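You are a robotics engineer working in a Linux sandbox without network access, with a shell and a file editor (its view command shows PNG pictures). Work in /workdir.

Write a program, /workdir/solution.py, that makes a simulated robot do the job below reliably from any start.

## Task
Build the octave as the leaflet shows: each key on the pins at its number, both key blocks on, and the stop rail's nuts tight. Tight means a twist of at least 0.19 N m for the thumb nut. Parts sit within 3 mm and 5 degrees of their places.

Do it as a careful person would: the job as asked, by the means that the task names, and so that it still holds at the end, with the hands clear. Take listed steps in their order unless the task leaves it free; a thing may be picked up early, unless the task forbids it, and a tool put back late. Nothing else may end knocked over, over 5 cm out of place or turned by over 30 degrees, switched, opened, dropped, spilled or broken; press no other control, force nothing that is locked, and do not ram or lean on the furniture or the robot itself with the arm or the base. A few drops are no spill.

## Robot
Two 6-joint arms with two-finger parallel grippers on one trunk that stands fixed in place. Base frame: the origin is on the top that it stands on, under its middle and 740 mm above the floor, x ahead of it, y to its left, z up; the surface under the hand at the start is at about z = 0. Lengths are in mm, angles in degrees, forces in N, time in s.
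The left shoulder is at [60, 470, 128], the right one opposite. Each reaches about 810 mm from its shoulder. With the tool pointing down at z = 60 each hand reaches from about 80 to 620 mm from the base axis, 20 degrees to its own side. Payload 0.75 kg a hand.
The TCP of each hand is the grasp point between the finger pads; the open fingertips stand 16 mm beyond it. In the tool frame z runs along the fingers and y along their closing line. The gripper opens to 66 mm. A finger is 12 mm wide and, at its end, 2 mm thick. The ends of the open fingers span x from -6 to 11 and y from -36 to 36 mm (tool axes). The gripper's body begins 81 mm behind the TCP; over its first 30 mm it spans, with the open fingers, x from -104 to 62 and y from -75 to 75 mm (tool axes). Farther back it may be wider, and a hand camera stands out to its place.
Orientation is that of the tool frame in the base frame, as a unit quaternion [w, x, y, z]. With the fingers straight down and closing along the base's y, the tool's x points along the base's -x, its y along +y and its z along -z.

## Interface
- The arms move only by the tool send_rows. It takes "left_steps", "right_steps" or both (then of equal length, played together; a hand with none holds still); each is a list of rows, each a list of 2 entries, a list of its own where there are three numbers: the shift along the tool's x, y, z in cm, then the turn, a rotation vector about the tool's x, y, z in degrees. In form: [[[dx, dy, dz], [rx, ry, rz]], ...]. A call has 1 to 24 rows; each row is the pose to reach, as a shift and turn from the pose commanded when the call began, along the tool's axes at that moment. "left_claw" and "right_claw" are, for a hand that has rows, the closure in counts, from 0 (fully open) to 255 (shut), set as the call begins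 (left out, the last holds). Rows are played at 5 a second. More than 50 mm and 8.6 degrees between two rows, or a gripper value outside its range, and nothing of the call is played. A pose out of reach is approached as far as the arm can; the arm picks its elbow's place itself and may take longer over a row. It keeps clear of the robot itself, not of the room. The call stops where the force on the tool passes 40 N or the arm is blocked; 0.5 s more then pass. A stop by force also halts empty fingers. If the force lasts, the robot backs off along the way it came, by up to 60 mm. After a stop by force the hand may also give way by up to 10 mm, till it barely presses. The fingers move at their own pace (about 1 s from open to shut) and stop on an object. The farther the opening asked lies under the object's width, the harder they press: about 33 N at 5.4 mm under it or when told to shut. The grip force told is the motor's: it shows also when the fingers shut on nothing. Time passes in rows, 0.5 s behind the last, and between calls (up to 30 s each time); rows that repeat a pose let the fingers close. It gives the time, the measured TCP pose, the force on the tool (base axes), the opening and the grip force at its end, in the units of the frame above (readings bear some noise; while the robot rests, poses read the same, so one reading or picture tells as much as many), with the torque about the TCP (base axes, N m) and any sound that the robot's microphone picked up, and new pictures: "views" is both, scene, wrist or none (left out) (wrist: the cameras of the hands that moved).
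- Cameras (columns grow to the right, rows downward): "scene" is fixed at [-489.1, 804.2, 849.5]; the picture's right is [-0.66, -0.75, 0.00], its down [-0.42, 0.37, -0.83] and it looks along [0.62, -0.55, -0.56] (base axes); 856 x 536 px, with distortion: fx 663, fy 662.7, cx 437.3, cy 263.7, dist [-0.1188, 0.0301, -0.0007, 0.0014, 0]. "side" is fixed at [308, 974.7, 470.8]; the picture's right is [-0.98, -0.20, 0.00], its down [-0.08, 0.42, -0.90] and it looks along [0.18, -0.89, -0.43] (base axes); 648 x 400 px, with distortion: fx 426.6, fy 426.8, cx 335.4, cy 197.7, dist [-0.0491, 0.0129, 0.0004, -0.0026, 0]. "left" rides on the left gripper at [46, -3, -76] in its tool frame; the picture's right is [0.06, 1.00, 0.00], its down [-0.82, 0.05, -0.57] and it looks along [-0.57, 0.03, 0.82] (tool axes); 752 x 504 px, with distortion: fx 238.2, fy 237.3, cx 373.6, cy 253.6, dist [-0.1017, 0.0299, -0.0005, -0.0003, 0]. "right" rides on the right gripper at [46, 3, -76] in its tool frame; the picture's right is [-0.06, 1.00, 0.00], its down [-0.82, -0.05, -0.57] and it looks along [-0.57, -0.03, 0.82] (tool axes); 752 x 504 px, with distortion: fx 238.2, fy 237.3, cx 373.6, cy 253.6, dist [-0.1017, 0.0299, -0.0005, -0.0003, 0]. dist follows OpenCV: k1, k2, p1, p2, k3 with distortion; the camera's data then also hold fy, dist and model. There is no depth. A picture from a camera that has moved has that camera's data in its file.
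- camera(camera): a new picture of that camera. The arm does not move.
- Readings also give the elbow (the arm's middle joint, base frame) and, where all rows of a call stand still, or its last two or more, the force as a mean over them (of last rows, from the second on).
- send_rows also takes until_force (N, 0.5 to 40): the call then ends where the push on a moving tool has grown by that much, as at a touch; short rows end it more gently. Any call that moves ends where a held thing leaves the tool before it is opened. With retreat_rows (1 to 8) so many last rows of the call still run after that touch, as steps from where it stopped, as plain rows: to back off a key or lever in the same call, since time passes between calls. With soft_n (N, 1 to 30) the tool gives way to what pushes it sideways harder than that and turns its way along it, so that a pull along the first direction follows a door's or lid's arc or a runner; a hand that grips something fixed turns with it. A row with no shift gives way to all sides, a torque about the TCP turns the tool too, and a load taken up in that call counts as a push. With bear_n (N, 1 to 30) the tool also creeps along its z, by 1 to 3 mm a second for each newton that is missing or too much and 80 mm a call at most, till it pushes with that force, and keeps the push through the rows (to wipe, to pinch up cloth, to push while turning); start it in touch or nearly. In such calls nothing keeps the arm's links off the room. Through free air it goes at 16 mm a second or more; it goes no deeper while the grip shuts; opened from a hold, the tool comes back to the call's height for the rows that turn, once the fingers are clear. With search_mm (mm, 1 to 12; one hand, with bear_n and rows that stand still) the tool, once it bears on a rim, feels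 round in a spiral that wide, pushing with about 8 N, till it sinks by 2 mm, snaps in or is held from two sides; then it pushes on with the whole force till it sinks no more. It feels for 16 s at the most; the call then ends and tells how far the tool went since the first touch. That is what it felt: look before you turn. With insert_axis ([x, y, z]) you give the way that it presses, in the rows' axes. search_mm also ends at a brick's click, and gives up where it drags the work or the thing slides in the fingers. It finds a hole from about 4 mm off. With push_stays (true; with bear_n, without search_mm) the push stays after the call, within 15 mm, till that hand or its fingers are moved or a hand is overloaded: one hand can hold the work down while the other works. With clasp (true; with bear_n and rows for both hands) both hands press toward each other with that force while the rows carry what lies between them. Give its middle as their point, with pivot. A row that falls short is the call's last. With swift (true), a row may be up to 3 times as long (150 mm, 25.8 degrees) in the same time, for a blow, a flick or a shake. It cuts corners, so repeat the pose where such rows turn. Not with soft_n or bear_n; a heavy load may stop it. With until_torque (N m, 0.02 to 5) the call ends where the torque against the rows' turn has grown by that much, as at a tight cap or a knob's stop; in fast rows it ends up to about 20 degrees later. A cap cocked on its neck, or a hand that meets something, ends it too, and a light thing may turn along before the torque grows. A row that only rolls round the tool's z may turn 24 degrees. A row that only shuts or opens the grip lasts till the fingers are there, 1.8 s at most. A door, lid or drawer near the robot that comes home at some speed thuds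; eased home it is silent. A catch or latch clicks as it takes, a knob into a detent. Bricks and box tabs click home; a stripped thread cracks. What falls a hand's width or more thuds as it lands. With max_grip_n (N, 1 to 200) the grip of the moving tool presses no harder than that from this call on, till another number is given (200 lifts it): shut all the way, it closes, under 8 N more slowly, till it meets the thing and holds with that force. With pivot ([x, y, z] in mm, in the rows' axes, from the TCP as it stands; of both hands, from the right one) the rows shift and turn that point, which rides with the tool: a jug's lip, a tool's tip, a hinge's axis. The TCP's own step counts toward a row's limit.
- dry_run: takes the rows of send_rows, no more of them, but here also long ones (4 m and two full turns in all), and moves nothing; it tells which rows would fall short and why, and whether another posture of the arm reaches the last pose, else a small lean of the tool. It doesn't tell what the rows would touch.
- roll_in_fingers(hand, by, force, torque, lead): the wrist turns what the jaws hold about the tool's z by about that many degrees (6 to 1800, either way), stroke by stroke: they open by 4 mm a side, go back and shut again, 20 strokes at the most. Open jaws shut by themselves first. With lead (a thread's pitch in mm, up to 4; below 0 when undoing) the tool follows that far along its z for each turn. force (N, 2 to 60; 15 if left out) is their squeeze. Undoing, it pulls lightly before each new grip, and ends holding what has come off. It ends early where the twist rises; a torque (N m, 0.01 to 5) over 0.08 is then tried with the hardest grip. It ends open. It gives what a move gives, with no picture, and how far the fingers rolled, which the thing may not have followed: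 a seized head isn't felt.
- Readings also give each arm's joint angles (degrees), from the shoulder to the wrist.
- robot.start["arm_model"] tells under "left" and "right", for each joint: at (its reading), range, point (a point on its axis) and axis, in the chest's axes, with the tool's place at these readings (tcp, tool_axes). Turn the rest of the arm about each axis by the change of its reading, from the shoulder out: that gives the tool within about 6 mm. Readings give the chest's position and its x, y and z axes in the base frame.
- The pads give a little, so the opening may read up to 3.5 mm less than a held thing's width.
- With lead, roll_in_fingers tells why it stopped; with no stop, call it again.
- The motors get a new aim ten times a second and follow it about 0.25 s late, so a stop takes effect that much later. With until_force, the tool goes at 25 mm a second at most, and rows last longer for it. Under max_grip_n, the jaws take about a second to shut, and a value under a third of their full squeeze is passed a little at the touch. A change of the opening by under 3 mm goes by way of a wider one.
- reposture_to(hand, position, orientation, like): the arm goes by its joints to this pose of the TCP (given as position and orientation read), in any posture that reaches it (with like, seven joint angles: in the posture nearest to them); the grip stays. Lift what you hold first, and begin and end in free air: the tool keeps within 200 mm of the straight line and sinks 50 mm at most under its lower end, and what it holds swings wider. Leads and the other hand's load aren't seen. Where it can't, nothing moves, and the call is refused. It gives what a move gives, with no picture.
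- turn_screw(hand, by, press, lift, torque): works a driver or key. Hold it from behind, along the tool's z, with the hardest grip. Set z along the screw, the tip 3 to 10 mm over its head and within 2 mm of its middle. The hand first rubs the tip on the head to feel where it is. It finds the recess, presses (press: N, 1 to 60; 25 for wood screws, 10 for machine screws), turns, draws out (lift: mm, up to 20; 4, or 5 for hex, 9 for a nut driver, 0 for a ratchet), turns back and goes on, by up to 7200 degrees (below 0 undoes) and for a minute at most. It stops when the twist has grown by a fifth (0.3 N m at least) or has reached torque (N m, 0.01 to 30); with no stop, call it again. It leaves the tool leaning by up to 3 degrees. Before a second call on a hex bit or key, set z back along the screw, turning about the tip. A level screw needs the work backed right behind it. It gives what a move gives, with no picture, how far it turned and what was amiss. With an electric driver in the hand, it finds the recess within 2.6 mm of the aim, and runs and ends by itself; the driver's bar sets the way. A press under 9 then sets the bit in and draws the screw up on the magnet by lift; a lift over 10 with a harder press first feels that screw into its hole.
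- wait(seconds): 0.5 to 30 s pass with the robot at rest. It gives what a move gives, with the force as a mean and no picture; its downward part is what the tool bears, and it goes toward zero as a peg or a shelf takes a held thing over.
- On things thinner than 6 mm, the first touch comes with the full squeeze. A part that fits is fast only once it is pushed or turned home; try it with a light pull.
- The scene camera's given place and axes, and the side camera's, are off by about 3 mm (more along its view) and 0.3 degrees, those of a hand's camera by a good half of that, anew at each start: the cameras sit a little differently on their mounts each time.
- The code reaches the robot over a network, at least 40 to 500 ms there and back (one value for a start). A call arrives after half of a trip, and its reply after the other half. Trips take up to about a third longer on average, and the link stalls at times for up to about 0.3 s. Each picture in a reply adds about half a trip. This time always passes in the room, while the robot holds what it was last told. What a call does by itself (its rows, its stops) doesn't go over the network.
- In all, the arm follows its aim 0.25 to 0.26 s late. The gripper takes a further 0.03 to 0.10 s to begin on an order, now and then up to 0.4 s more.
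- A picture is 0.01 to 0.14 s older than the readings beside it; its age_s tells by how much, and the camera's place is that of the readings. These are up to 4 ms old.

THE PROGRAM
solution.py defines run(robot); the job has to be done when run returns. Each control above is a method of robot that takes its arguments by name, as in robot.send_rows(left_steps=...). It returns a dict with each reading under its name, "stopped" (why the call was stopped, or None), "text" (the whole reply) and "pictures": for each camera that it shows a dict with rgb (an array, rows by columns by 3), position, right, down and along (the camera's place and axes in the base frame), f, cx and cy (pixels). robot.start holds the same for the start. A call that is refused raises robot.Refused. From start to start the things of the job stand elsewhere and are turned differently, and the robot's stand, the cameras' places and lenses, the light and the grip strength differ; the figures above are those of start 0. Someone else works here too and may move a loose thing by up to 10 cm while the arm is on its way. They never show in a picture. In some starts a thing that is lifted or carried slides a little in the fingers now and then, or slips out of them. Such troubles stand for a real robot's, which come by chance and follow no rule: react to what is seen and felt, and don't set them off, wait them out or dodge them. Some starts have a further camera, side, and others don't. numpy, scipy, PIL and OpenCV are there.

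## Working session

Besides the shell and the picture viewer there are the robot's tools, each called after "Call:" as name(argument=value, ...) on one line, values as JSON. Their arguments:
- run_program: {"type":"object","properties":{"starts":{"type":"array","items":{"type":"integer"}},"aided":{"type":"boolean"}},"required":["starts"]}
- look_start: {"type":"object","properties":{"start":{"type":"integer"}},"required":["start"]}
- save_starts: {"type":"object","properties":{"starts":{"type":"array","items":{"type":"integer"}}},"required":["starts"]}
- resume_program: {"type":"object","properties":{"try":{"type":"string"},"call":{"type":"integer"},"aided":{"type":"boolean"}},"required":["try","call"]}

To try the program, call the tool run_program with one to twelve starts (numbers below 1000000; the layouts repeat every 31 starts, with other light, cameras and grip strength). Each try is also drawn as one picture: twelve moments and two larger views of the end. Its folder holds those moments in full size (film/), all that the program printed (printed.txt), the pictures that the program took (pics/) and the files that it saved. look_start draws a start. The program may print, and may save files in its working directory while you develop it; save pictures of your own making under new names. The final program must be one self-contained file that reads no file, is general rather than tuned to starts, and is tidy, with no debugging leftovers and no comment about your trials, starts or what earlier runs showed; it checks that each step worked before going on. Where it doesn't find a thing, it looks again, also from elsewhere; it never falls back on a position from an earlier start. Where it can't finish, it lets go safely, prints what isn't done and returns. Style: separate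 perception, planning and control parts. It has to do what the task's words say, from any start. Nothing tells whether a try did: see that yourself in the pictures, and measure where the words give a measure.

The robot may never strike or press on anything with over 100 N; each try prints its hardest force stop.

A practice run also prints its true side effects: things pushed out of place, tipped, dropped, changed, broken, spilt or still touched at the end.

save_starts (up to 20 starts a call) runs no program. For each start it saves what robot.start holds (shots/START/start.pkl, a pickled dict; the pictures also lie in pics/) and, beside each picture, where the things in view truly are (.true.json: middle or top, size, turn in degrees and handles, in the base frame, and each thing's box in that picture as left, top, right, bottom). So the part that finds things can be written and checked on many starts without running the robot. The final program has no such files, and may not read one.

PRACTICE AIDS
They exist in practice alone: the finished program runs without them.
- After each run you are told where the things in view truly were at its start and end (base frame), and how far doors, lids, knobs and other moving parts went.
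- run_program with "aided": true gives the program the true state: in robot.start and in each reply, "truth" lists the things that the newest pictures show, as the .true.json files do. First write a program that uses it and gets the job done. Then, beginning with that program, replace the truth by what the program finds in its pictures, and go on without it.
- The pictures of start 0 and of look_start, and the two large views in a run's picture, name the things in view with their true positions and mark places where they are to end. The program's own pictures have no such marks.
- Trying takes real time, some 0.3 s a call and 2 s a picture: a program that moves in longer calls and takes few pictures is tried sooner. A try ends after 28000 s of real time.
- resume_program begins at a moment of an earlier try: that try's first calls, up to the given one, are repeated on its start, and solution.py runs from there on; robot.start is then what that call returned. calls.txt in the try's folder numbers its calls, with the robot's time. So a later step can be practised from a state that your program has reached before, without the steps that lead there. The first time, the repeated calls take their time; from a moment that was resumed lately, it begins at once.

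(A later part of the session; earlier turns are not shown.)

View /workdir/v/a.png

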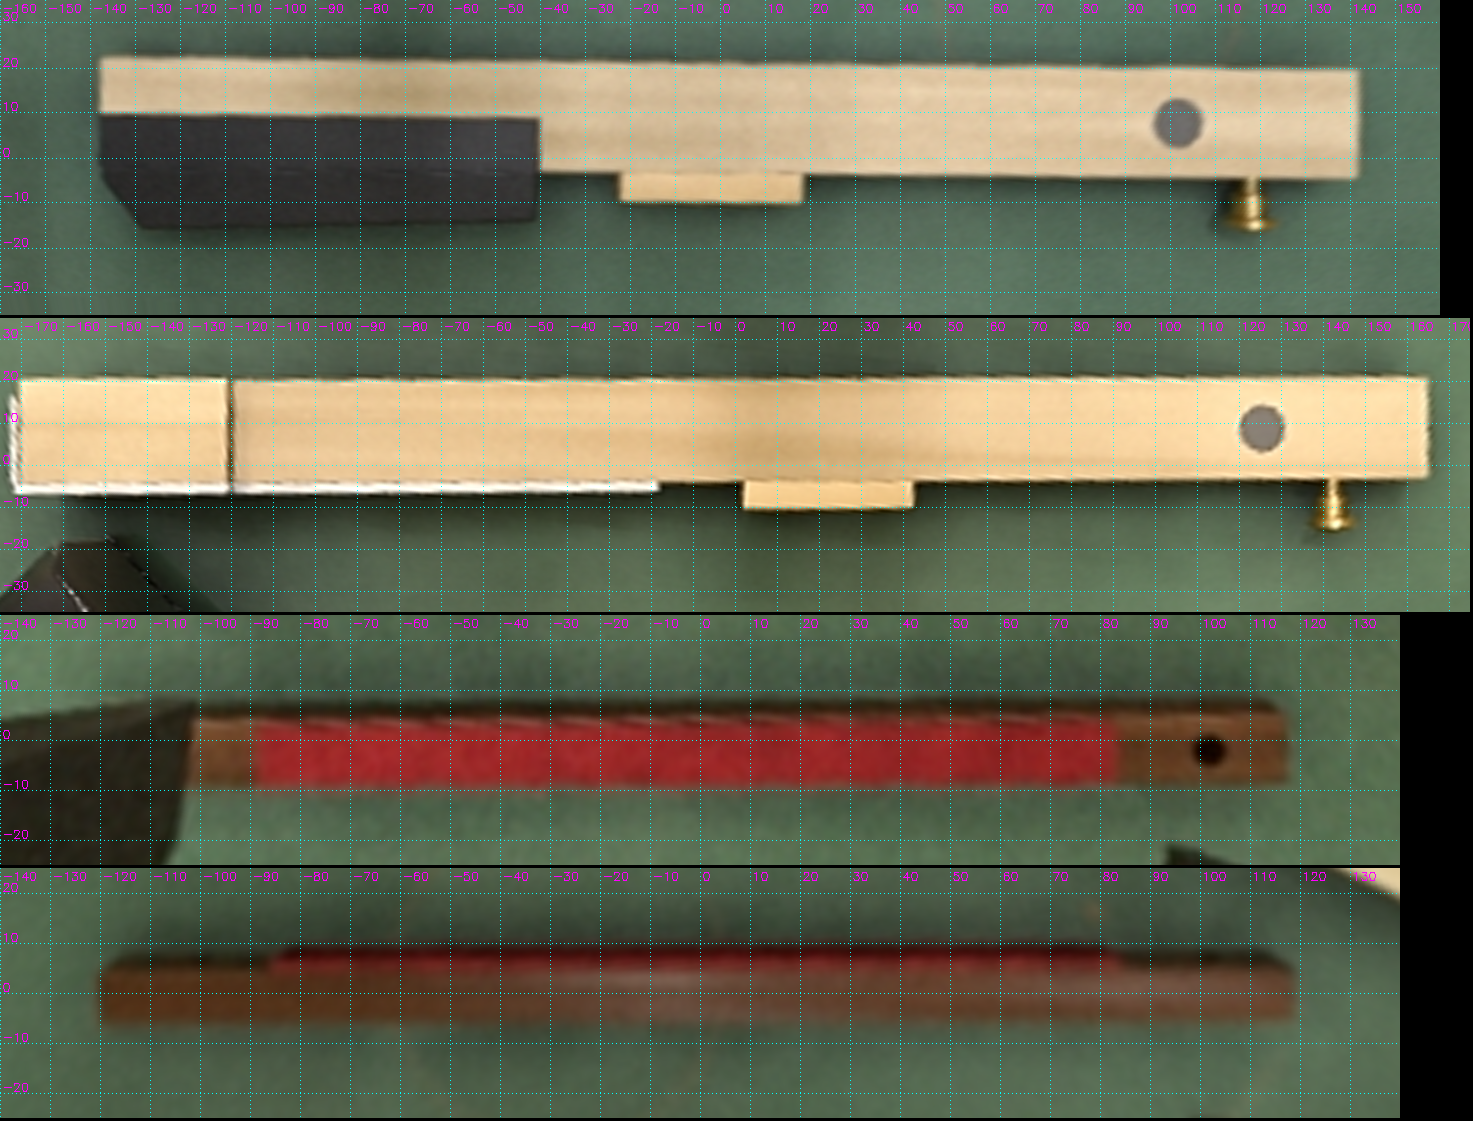

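```bash
cd /workdir; ls; wc -l src/*.py; cat build.sh
```

```text
build.sh
crop.py
dev
mont.py
pics
runs
shots
solution.py
src
start0
v
   138 src/10_geometry.py
   356 src/20_parts.py
   252 src/30_vision.py
    64 src/40_calibrate.py
   123 src/42_keys.py
   159 src/44_others.py
   187 src/46_scene.py
   268 src/48_plan.py
   330 src/50_arm.py
   297 src/60_job.py
  2174 total
#!/bin/bash
# build.sh [extra files]: the sources plus development files
cd /workdir; cat src/*.py "$@" > solution.py; python3 -c "import ast;ast.parse(open('solution.py').read())"
```

```bash
cd /workdir; cat src/10_geometry.py src/20_parts.py
```

```text
from copy import copy
from functools import lru_cache
from itertools import chain, islice, product, takewhile

import numpy as np
import cv2
from scipy.optimize import least_squares
from scipy.spatial import ConvexHull
from scipy.spatial.transform import Rotation

# ----------------------------------------------------------------------------
# Geometry: poses are 4 x 4 matrices, lengths in mm
# ----------------------------------------------------------------------------

UP = np.array([0.0, 0.0, 1.0])
inv = np.linalg.inv
norm = np.linalg.norm


def pose(rotation, position):
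    matrix = np.eye(4)
    matrix[:3, :3] = rotation
    matrix[:3, 3] = position
    return matrix


def shift(x=0.0, y=0.0, z=0.0):
    return pose(np.eye(3), (x, y, z))


def rotation_of(vector):
    return cv2.Rodrigues(np.asarray(vector, float))[0]


def rotation_vector(rotation):
    return Rotation.from_matrix(rotation[:3, :3]).as_rotvec()


def turn(axis, degrees):
    return pose(rotation_of(np.eye(3)["xyz".index(axis)] * np.radians(degrees)), 0)


def flat(x, y, yaw, z=0.0):
    """The pose of a thing that stands level."""
    return shift(x, y, z) @ turn("z", yaw)


def yaw_of(matrix):
    return float(np.degrees(np.arctan2(matrix[1, 0], matrix[0, 0])))


def levelled(matrix, z=0.0):
    return flat(matrix[0, 3], matrix[1, 3], yaw_of(matrix), z)


def from_twist(twist):
    """A pose from a shift (mm) and a rotation vector (degrees)."""
    return pose(rotation_of(np.radians(twist[3:6])), twist[:3])


def to_twist(matrix):
    return np.r_[matrix[:3, 3], np.degrees(rotation_vector(matrix))]


def apply(matrix, points):
    return np.asarray(points, float) @ matrix[:3, :3].T + matrix[:3, 3]


def unit(vectors):
    vectors = np.asarray(vectors, float)
    return vectors / (norm(vectors, axis=-1, keepdims=True) + 1e-12)


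def nearest_rotation(matrix):
    left, _, right = np.linalg.svd(matrix)
    return left @ right


def wrapped(degrees):
    return (degrees + 180.0) % 360.0 - 180.0


def box_corners(low, high):
    return np.array([(x, y, z) for x in (low[0], high[0]) for y in (low[1], high[1])
                     for z in (low[2], high[2])], float)


def prism_corners(x, y, radius, z0, z1, count=8):
    angles = (np.arange(count) + 0.5) * 2 * np.pi / count
    return np.array([(x + radius * np.cos(a), y + radius * np.sin(a), z) for a in angles for z in (z0, z1)])


class Solid:
    """A convex body, kept as its corners and its bounding planes."""

    def __init__(self, corners, planes=None):
        self.corners = np.asarray(corners, float)
        if planes is None:
            planes = np.unique(ConvexHull(self.corners).equations.round(6), axis=0)
        self.planes = planes
        self.low, self.high = self.corners.min(0), self.corners.max(0)

    def placed(self, matrix):
        return Solid(apply(matrix, self.corners), self.planes @ inv(matrix))

    def depth(self, points):
        """How far points lie inside; negative outside."""
        return -(points @ self.planes[:, :3].T + self.planes[:, 3]).max(-1)

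    def gap_to(self, other):
        """How far the other body at least stays outside one of this body's planes."""
        return (other.corners @ self.planes[:, :3].T + self.planes[:, 3]).min(0).max()

    def hides(self, points, eye, grow):
        """Whether the body, grown by so many mm, lies between the points and the eye."""
        rate = (eye - points) @ self.planes[:, :3].T
        room = grow - points @ self.planes[:, :3].T - self.planes[:, 3]
        along = room / np.where(np.abs(rate) < 1e-9, 1e-9, rate)
        enter = np.where(rate < -1e-9, along, 0.0).max(1)
        leave = np.where(rate >= -1e-9, along, 1.0).min(1)
        return leave > np.maximum(enter, 0.004)


def placed(solids, matrix):
    return [solid.placed(matrix) for solid in solids]


def gap(bodies, obstacles, enough):
    """The least distance between two sets of solids, up to enough; negative where they overlap."""
    least = enough
    lows, highs = np.array([o.low for o in obstacles]), np.array([o.high for o in obstacles])
    for body in bodies:
        rough = np.maximum(lows - body.high, body.low - highs).max(1)
        for i in np.flatnonzero(rough < least):
            least = min(least, max(rough[i], body.gap_to(obstacles[i]), obstacles[i].gap_to(body)))
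    return least


# ----------------------------------------------------------------------------
# The parts. Frame axes: x from the key fronts to the back, y to the left, z up,
# origin under the frame's middle. Each part's axes are parallel to these when it is in place.
# ----------------------------------------------------------------------------

NATURALS = (1, 3, 5, 6, 8, 10, 12)
SHARPS = (2, 4, 7, 9, 11)
KEYS = tuple(range(1, 13))
HEAD_PITCH = 23.6
KEY_BED = 31.0
BALANCE_PIN_TOP = 68.5
FRONT_PIN_TOP = 39.5
STICK_TOP = 24.2
BUTTON_TOP = 30.8
BOARD_TOP = 18.0
STUD_X, STUD_Y, STUD_TOP, COLLAR_TOP = -17.8, 104.5, 81.5, 58.0
BLOCK_X, BLOCK_HEIGHT, DOWEL_TOP = -103.5, 48.0, 32.0
RAIL_HEIGHT = 12.0
NUT_HEIGHT, NUT_SEAT, THREAD_START = 14.0, COLLAR_TOP + RAIL_HEIGHT, 6.4

LIGHTER = np.array([0.65, 0.65, 0.4])
DARKER = -LIGHTER
BLUER = np.array([0.0, 0.3, 1.0])
ANY_TONE = np.zeros(3)


def stick_pitch(number):
    return HEAD_PITCH * (3 / 5 if number <= 5 else 4 / 7)


def stick_y(number):
    if number <= 5:
        return 3.5 * HEAD_PITCH - (number - 0.5) * stick_pitch(number)
    return 0.5 * HEAD_PITCH - (number - 5.5) * stick_pitch(number)


def balance_pin_x(number):
    return 1.1 if number in NATURALS else 17.1


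def front_pin(number):
    if number in NATURALS:
        return -154.0, (3 - NATURALS.index(number)) * HEAD_PITCH
    return -108.0, stick_y(number)


class Shape:
    """Sample points on the edges of a part, and the solids that make up its body.

    Each sample has the edge's direction, the normals of its own face and of the side beyond it,
    and the colour step expected from the side to the face. Samples with a radius stand for the
    outline of a rod; those marked as outline count only where the side is turned away.
    """

    FIELDS = ("point", "along", "face", "side", "tone", "radius", "outline", "weight")

    def __init__(self):
        self.point, self.along, self.face, self.side, self.tone = (np.zeros((0, 3)) for _ in range(5))
        self.radius, self.outline, self.weight = (np.zeros(0) for _ in range(3))
        self.solids = []

    def add(self, points, along, face, side, tone, radius=0.0, outline=False, weight=1.0):
        for name, value in zip(self.FIELDS, (points, unit(along), face, side, tone, radius, outline, weight)):
            old = getattr(self, name)
            setattr(self, name, np.concatenate([old, np.broadcast_to(value, (len(points),) + old.shape[1:])]))

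    def edge(self, start, end, face, side, tone, step=4.0, **more):
        start, end = np.array(start, float), np.array(end, float)
        count = max(2, round(norm(end - start) / step))
        places = (np.arange(count)[:, None] + 1.0) / (count + 1)
        self.add(start + places * (end - start), end - start, face, side, tone, **more)

    def rim(self, x0, x1, y0, y1, z, tone, sides="fblr", step=4.0, **more):
        """The front, back, left or right edges of a level rectangle."""
        edges = {"f": ((x0, y0, z), (x0, y1, z), (-1, 0, 0)), "b": ((x1, y0, z), (x1, y1, z), (1, 0, 0)),
                 "l": ((x0, y1, z), (x1, y1, z), (0, 1, 0)), "r": ((x0, y0, z), (x1, y0, z), (0, -1, 0))}
        for name in sides:
            start, end, side = edges[name]
            self.edge(start, end, UP, side, tone, step, **more)

    def skyline(self, start, end, face, side, step=3.0):
        """An edge that counts where just one of its two faces is in view."""
        for near, far in ((face, side), (side, face)):
            self.edge(start, end, near, far, ANY_TONE, step, outline=True)

    def ring(self, x, y, z, radius, tone, count, foot=False, **more):
        """The edge of a disc's top or, with foot, of its bottom."""
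        angle = np.arange(count) * 2 * np.pi / count
        out = np.c_[np.cos(angle), np.sin(angle), np.zeros(count)]
        face, side = (out, -UP) if foot else (UP, out)
        self.add((x, y, z) + radius * out, np.cross(UP, out), face, side, tone, **more)

    def disc(self, x, y, z0, z1, radius, tone, count):
        self.ring(x, y, z1, radius, tone, count, outline=True)
        self.ring(x, y, z0, radius, tone, count, foot=True)

    def rod(self, x, y, z0, z1, radius, step=4.0):
        for sign in (1, -1):
            self.edge((x, y, z0), (x, y, z1), 0.0, 0.0, ANY_TONE, step, radius=sign * radius)

    def box(self, low, high):
        self.solids.append(Solid(box_corners(low, high)))

    def include(self, other, matrix, weight=1.0):
        rotation = matrix[:3, :3].T
        self.add(apply(matrix, other.point), other.along @ rotation, other.face @ rotation,
                 other.side @ rotation, other.tone, other.radius, other.outline, weight * other.weight)
        self.solids += other.body(matrix)

    def body(self, matrix):
        return placed(self.solids, matrix)


def frame_shape():
    shape = Shape()
    for x0, x1, z in ((-174, -86, BOARD_TOP), (-8, 28, 29), (116, 174, 26.9)):
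        shape.box((x0, -126, 0), (x1, 126, z))
        shape.rim(x0, x1, -126, 126, z, LIGHTER, "lr", 5)
        shape.rim(x0, x1, -82, 82, z, LIGHTER, "fb", 6)
    for y0, y1 in ((-126, -82.1), (82.1, 126)):
        shape.box((-174, y0, 0), (174, y1, BOARD_TOP))
        for x0, x1 in ((-86, -8), (28, 116)):
            shape.rim(x0, x1, y0, y1, BOARD_TOP, LIGHTER, "lr", 5)
        for x, z, side in ((-174, BOARD_TOP, "f"), (-8, 29, "f"), (116, 26.9, "f"), (174, 26.9, "b")):
            shape.rim(x, x, y0, y1, z, LIGHTER, side, 4)
        shape.rim(28, 28, y0, y1, 29, LIGHTER, "b", 4, weight=0.3)
    shape.box((122.2, -86, 0), (152, 86, 30.8))
    shape.rim(122.2, 152, -86, 86, 30.8, DARKER, step=6, outline=True)
    for number in KEYS:
        x, y = balance_pin_x(number), stick_y(number)
        shape.disc(x, y, 29, KEY_BED, 5.0, DARKER, 8)
        shape.rod(x, y, 38, 60, 1.8, 8)
        radius, count = (9.35, 12) if number in NATURALS else (6.05, 8)
        shape.disc(*front_pin(number), BOARD_TOP, 20.9, radius, DARKER, count)
    for sign in (1, -1):
        shape.rod(STUD_X, sign * STUD_Y, 64, 80, 2.5, 3)
        shape.box((STUD_X - 5, sign * STUD_Y - 5, COLLAR_TOP - 5), (STUD_X + 5, sign * STUD_Y + 5, COLLAR_TOP))
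    return shape


def key_shape(number):
    """A key, with its origin under the stick's middle line."""
    shape = Shape()
    half = (stick_pitch(number) - 1.0) / 2
    natural = number in NATURALS
    shape.box((-176 if natural else -124.8, -half, 0), (154.2, half, STICK_TOP))
    shape.box((-8.9, -half, 0), (31, half, BUTTON_TOP))
    shape.box((131, -3.5, 24), (138, 3.5, 35.4))
    shape.rim(32, 154.2, -half, half, STICK_TOP, LIGHTER, "lr")
    shape.rim(32, 154.2, -half, half, STICK_TOP, LIGHTER, "b", 2)
    shape.rim(-27, -9, -half, half, STICK_TOP, LIGHTER, "lr", 3)
    shape.rim(-8.9, 31, -half, half, BUTTON_TOP, LIGHTER, "lr", 3)
    shape.rim(-8.9, 31, -half, half, BUTTON_TOP, LIGHTER, "fb", 2, weight=0.5)
    x = balance_pin_x(number)
    shape.rim(x - 4.75, x + 4.75, -2.2, 2.2, BUTTON_TOP, DARKER, "fb", 1, weight=1.5)
    shape.rim(x - 4.5, x + 4.5, -3.5, 3.5, BUTTON_TOP, DARKER, "lr", 2, weight=1.5)
    shape.ring(134.3, 0, 35.6, 5.1, -BLUER, 10, outline=True, weight=0.5)
    if natural:
        middle, tail = front_pin(number)[1] - stick_y(number), half + 0.12
        left, right = middle + 11.4, middle - 11.4
        shape.box((-176, right, 0), (-127, left, 26.6))
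        shape.box((-127, -tail, 0), (-29, tail, 26.6))
        shape.rim(-174, -127, right, left, 26.6, LIGHTER, "lr")
        shape.rim(-176, -127, right + 1, left - 1, 26.6, LIGHTER, "f", 2)
        shape.rim(-127, -29, -tail, tail, 26.6, LIGHTER, "lr")
        shape.rim(-127, -29, -tail, tail, 26.6, BLUER, "b", 2)
        for y0, y1 in ((right, -tail), (tail, left)):
            if y1 - y0 > 3:
                shape.rim(-176, -127, y0, y1, 26.6, LIGHTER, "b", 2)
    else:
        foot = box_corners((-124.8, -5.9, 24), (-27.5, 5.9, STICK_TOP))
        top = box_corners((-118.7, -4, 36.8), (-27.5, 4, 37))
        shape.solids.append(Solid(np.r_[foot, top]))
        shape.rim(-118.7, -27.5, -4.2, 4.2, 36.8, DARKER, outline=True, weight=0.3)
        shape.edge((-27.5, -half, STICK_TOP), (-27.5, half, STICK_TOP), (1, 0, 0), -UP, DARKER, 2)
        for sign in (1, -1):
            shape.edge((-124.8, sign * half, 12.1), (-27.5, sign * half, 12.1), (0, sign, 0), -UP, DARKER, 6, weight=0.5)
    return shape


def block_shape():
    """A key block; its rounded end is the front."""
    shape = Shape()
    half = 19.5
    profile = [(-72.5, 0), (-72.5, 34.5), (-65, 43), (-55, 46.6), (-42, 48), (72.5, 48), (72.5, 0)]
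    shape.solids.append(Solid([(x, y, z) for x, z in profile for y in (-half, half)]))
    faces = [unit((z0 - z1, 0, x1 - x0)) for (x0, z0), (x1, z1) in zip(profile, profile[1:])]
    for (x0, z0), (x1, z1), face in zip(profile, profile[1:], faces):
        for sign in (1, -1):
            ends = (x0, sign * half, z0), (x1, sign * half, z1)
            if face[2] > 0.5:
                shape.edge(*ends, face, (0, sign, 0), ANY_TONE, 4.0 if face[2] == 1 else 2.0)
            else:
                shape.skyline(*ends, face, (0, sign, 0))
    for (x, z), before, after in zip(profile[1:], faces, faces[1:]):
        shape.skyline((x, -half, z), (x, half, z), before, after, 2.0)
    for sign in (1, -1):
        shape.edge((-72.5, sign * half, 0), (72.5, sign * half, 0), (0, sign, 0), -UP, DARKER, 5, weight=0.5)
        shape.edge((sign * 72.5, -half, 0), (sign * 72.5, half, 0), (sign, 0, 0), -UP, DARKER, 3, weight=0.5)
    return shape


def rail_shape():
    shape = Shape()
    shape.box((-120, -7, 0), (120, 7, RAIL_HEIGHT))
    shape.rim(-120, 120, -6.9, 6.9, RAIL_HEIGHT, ANY_TONE, "lr")
    shape.rim(-120, 120, -6.9, 6.9, RAIL_HEIGHT, ANY_TONE, "fb", 1.5)
    for sign in (1, -1):
        shape.ring(sign * STUD_Y, 0, RAIL_HEIGHT, 3.05, DARKER, 12, weight=1.5)
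    return shape


def nut_shape():
    shape = Shape()
    shape.solids.append(Solid(prism_corners(0, 0, 12.8, 0, NUT_HEIGHT, 12)))
    shape.ring(0, 0, NUT_HEIGHT, 12.6, ANY_TONE, 40)
    shape.ring(0, 0, 4.7, 12.7, ANY_TONE, 30, foot=True, weight=0.6)
    shape.ring(0, 0, NUT_HEIGHT, 3.05, DARKER, 20, weight=1.5)
    return shape


def pin_solids():
    """The pins, dowels and studs that stand on the frame."""
    pins = [(balance_pin_x(n), stick_y(n), 1.8, BALANCE_PIN_TOP) for n in KEYS]
    pins += [(*front_pin(n), 1.6, FRONT_PIN_TOP) for n in KEYS]
    for y in (STUD_Y, -STUD_Y):
        pins += [(STUD_X, y, 2.5, STUD_TOP), (BLOCK_X - 42.5, y, 4, DOWEL_TOP), (BLOCK_X + 42.5, y, 4, DOWEL_TOP)]
    return [Solid(box_corners((x - r, y - r, BOARD_TOP), (x + r, y + r, top))) for x, y, r, top in pins]


@lru_cache(maxsize=None)
def finger_shape(opening):
    """Both fingers and the bar that they slide on, in the tool's axes."""
    shape = Shape()
    tip = [(7.3, 0, 16), (-2.1, 0, 16), (7.3, 3, 16), (-2.1, 3, 16)]
    blade = tip + [(-24, 6.2, -45), (-21, 6.2, -62), (19, 4, -39), (19, 25, -39), (-12, 25, -60)]
    knuckle = [(x, y, z) for x, z in ((20, -39), (27, -46), (30, -55), (22, -63), (-19, -62)) for y in (4.5, 25)]
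    carriage = [(x, y, z) for x, y, z in ((22, 5, -60), (22, 24, -60), (-19, 6, -60), (-19, 24, -60),
                                          (27, 5, -80), (27, 30, -80), (-19, 6.5, -80), (-19, 30, -80))]
    shape.box((-19, -55, -81), (12, 55, -72.5))
    for sign in (1, -1):
        def place(points):
            return (np.array(points, float) + (0, opening / 2, 0)) * (1, sign, 1)
        shape.solids += [Solid(place(points)) for points in (blade, knuckle, carriage)]
        toward_camera = unit((1, 0, -1))
        shape.edge(*place([(6.5, 0.08, 16), (-1.5, 0.04, 16)]), toward_camera, (0, -sign, 0), DARKER, 1.2)
        shape.edge(*place([(-2.15, 0.04, 16), (-24.05, 6.21, -45)]), toward_camera, (0, -sign, 0), DARKER, 2.5)
        shape.edge(*place([(7.25, 4.21, 16), (14.6, 17.19, -18)]), toward_camera, (0, sign, 0), DARKER, 2)
    return shape


def key_seat(number):
    return shift(0, stick_y(number), KEY_BED)


FRAME, PINS = frame_shape(), pin_solids()
KEY_SHAPES = {number: key_shape(number) for number in KEYS}
BLOCK, RAIL, NUT = block_shape(), rail_shape(), nut_shape()
HAND_BODY = [Solid(box_corners(low, high)) for low, high in (
    ((-104, -75, -111), (62, 75, -81)), ((25, -25, -110), (80, 25, -63)),
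    ((-122, -35, -170), (-30, 35, -105)), ((-45, -45, -240), (45, 45, -111)))]
TURNED = turn("z", 180)


def hand_pose(x, y, z, yaw=0.0, lean=0.0):
    """Fingers down; at yaw 0 the camera is on the side of -x and looks toward +x.
    A positive lean swings the fingers toward the camera's side."""
    return flat(x, y, yaw, z) @ turn("y", 180 + lean)


def grip_pose(x, z, yaw, lean, tilt=0.0, centred=False):
    """The tool's pose on a part with the fingertips at x and z; centred puts the tool's axis there."""
    return shift(x, 0, z) @ turn("x", tilt) @ hand_pose(0, 0, 0, yaw, lean) @ shift(0 if centred else -2.5, 0, -16)


def end_grips(x, z):
    """Grips near both ends of a long part, with the hand leaning out beyond the end."""
    return [(lean / 20, turn("z", end) @ grip_pose(x, z, yaw, lean * sign))
            for lean in (15, 30, 40, 50) for end in (0, 180) for yaw, sign in ((0, 1), (180, -1))]


class Part:
    """A loose part.

    place is its pose on the frame, and turns are the yaws that leave it looking the same.
    entry is the height over its place at which it meets its pins, and play the misalignment
    allowed there (x and y in mm, yaw in degrees). grips are tool poses on the part, each with
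    a cost; fetch_grips serve only to carry it nearer, slide_grips to draw it over the table.
    """

    def __init__(self, name, shape, side, width, place, entry, play, grips, fetch_grips=(), slide_grips=(), turns=(0,)):
        self.name, self.shape, self.side, self.width = name, shape, side, width
        self.turns = [turn("z", yaw) for yaw in turns]
        self.seats = [place @ turned for turned in self.turns]
        self.entry, self.play = entry, np.array(play)
        self.grips = sorted(grips, key=lambda pair: pair[0])
        self.fetch_grips = sorted([*grips, *fetch_grips], key=lambda pair: pair[0])
        self.slide_grips = slide_grips
        self.dead_ends = []
        self.number = None
        self.pose = None
        self.last_seen = None
        self.seat = None

    def seen_at(self, placement):
        self.pose = self.last_seen = placement


def key_part(number):
    spots = [(x, BUTTON_TOP) for x in (-3, 3, 9, 15, 21, 27)] + [(44, STICK_TOP)]
    spots += [(-45, 26.6), (-70, 26.6)] if number in NATURALS else []
    attitudes = [(abs(lean - 8) / 12, 180, lean) for lean in (-20, -10, 0, 8, 15, 21, 26, 30, 34)]
    attitudes += [(1 + abs(lean - 5) / 8, 0, lean) for lean in (-32, -26, -20, -13, -5, 5, 15)]
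    grips = [(cost + abs(x - 12) / 25, grip_pose(x, top - 8 + abs(lean) / 25, yaw, lean))
             for x, top in spots for cost, yaw, lean in attitudes]
    part = Part(f"key {number}", KEY_SHAPES[number], "left" if number <= 6 else "right", 13,
                key_seat(number), BALANCE_PIN_TOP - KEY_BED, (0.8, 0.65, 0.18), grips, slide_grips=end_grips(110, 14))
    part.number = number
    return part


def block_part(side, sign):
    """The grips for seating keep the block's square end in the camera's view."""
    def grips(spots, leans=(0, -10, 10, -20, 20, -30, 30)):
        return [(abs(x) / 15 + abs(lean) / 12, grip_pose(x, BLOCK_HEIGHT - 11, yaw, lean))
                for x, yaw in spots for lean in leans]
    return Part(f"{side} key block", BLOCK, side, 40, shift(BLOCK_X, sign * STUD_Y, BOARD_TOP),
                DOWEL_TOP - BOARD_TOP, (0.9, 0.7, 0.4),
                grips([(-24, 0), (-12, 0), (0, 0), (12, 0), (24, 0), (18, 180), (28, 180)]),
                grips([(-28, 180), (-14, 180), (0, 180)]) + grips(product((-28, 0, 28), (0, 180)), (-40, 40)),
                end_grips(64, 29))


def rail_part():
    """The grips for seating keep both of the rail's holes in the camera's view."""
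    grips = [(abs(x + 55) / 20 + abs(lean + 10) / 12, grip_pose(x, 2.5 + abs(lean) / 15, 0, lean))
             for x in (-55, -68) for lean in (-34, -28, -20, -10, 0)]
    anywhere = [(1 + abs(x) / 40 + abs(lean) / 12 + abs(tilt) / 3, grip_pose(x, 3 + abs(lean) / 15 + abs(tilt) / 6, 0, lean, tilt))
                for x in (0, -50, 50) for lean in (-25, 0, 25) for tilt in (-20, -15, -9, 0, 9, 15, 20)]
    return Part("stop rail", RAIL, "left", 14, flat(STUD_X, 0, 90, COLLAR_TOP), STUD_TOP - COLLAR_TOP,
                (0.5, 0.5, 0.15), grips, anywhere, end_grips(108, 5), (0, 180))


def nut_part(side, sign):
    def grips(leans):
        return [(abs(lean) / 10, grip_pose(0, 2.5 + abs(lean) / 12, 0, lean, centred=True)) for lean in leans]
    return Part(f"{side} thumb nut", NUT, "right", 26, shift(STUD_X, sign * STUD_Y, NUT_SEAT), STUD_TOP - NUT_SEAT,
                (0.6, 0.6, 180), grips([0]), grips([10, 20, 30, -10, -20]), turns=range(0, 360, 30))


def parts_in_order():
    sides = (("left", 1), ("right", -1))
    return [*map(key_part, KEYS), *(block_part(*side) for side in sides), rail_part(),
            *(nut_part(*side) for side in sides[::-1])]
```

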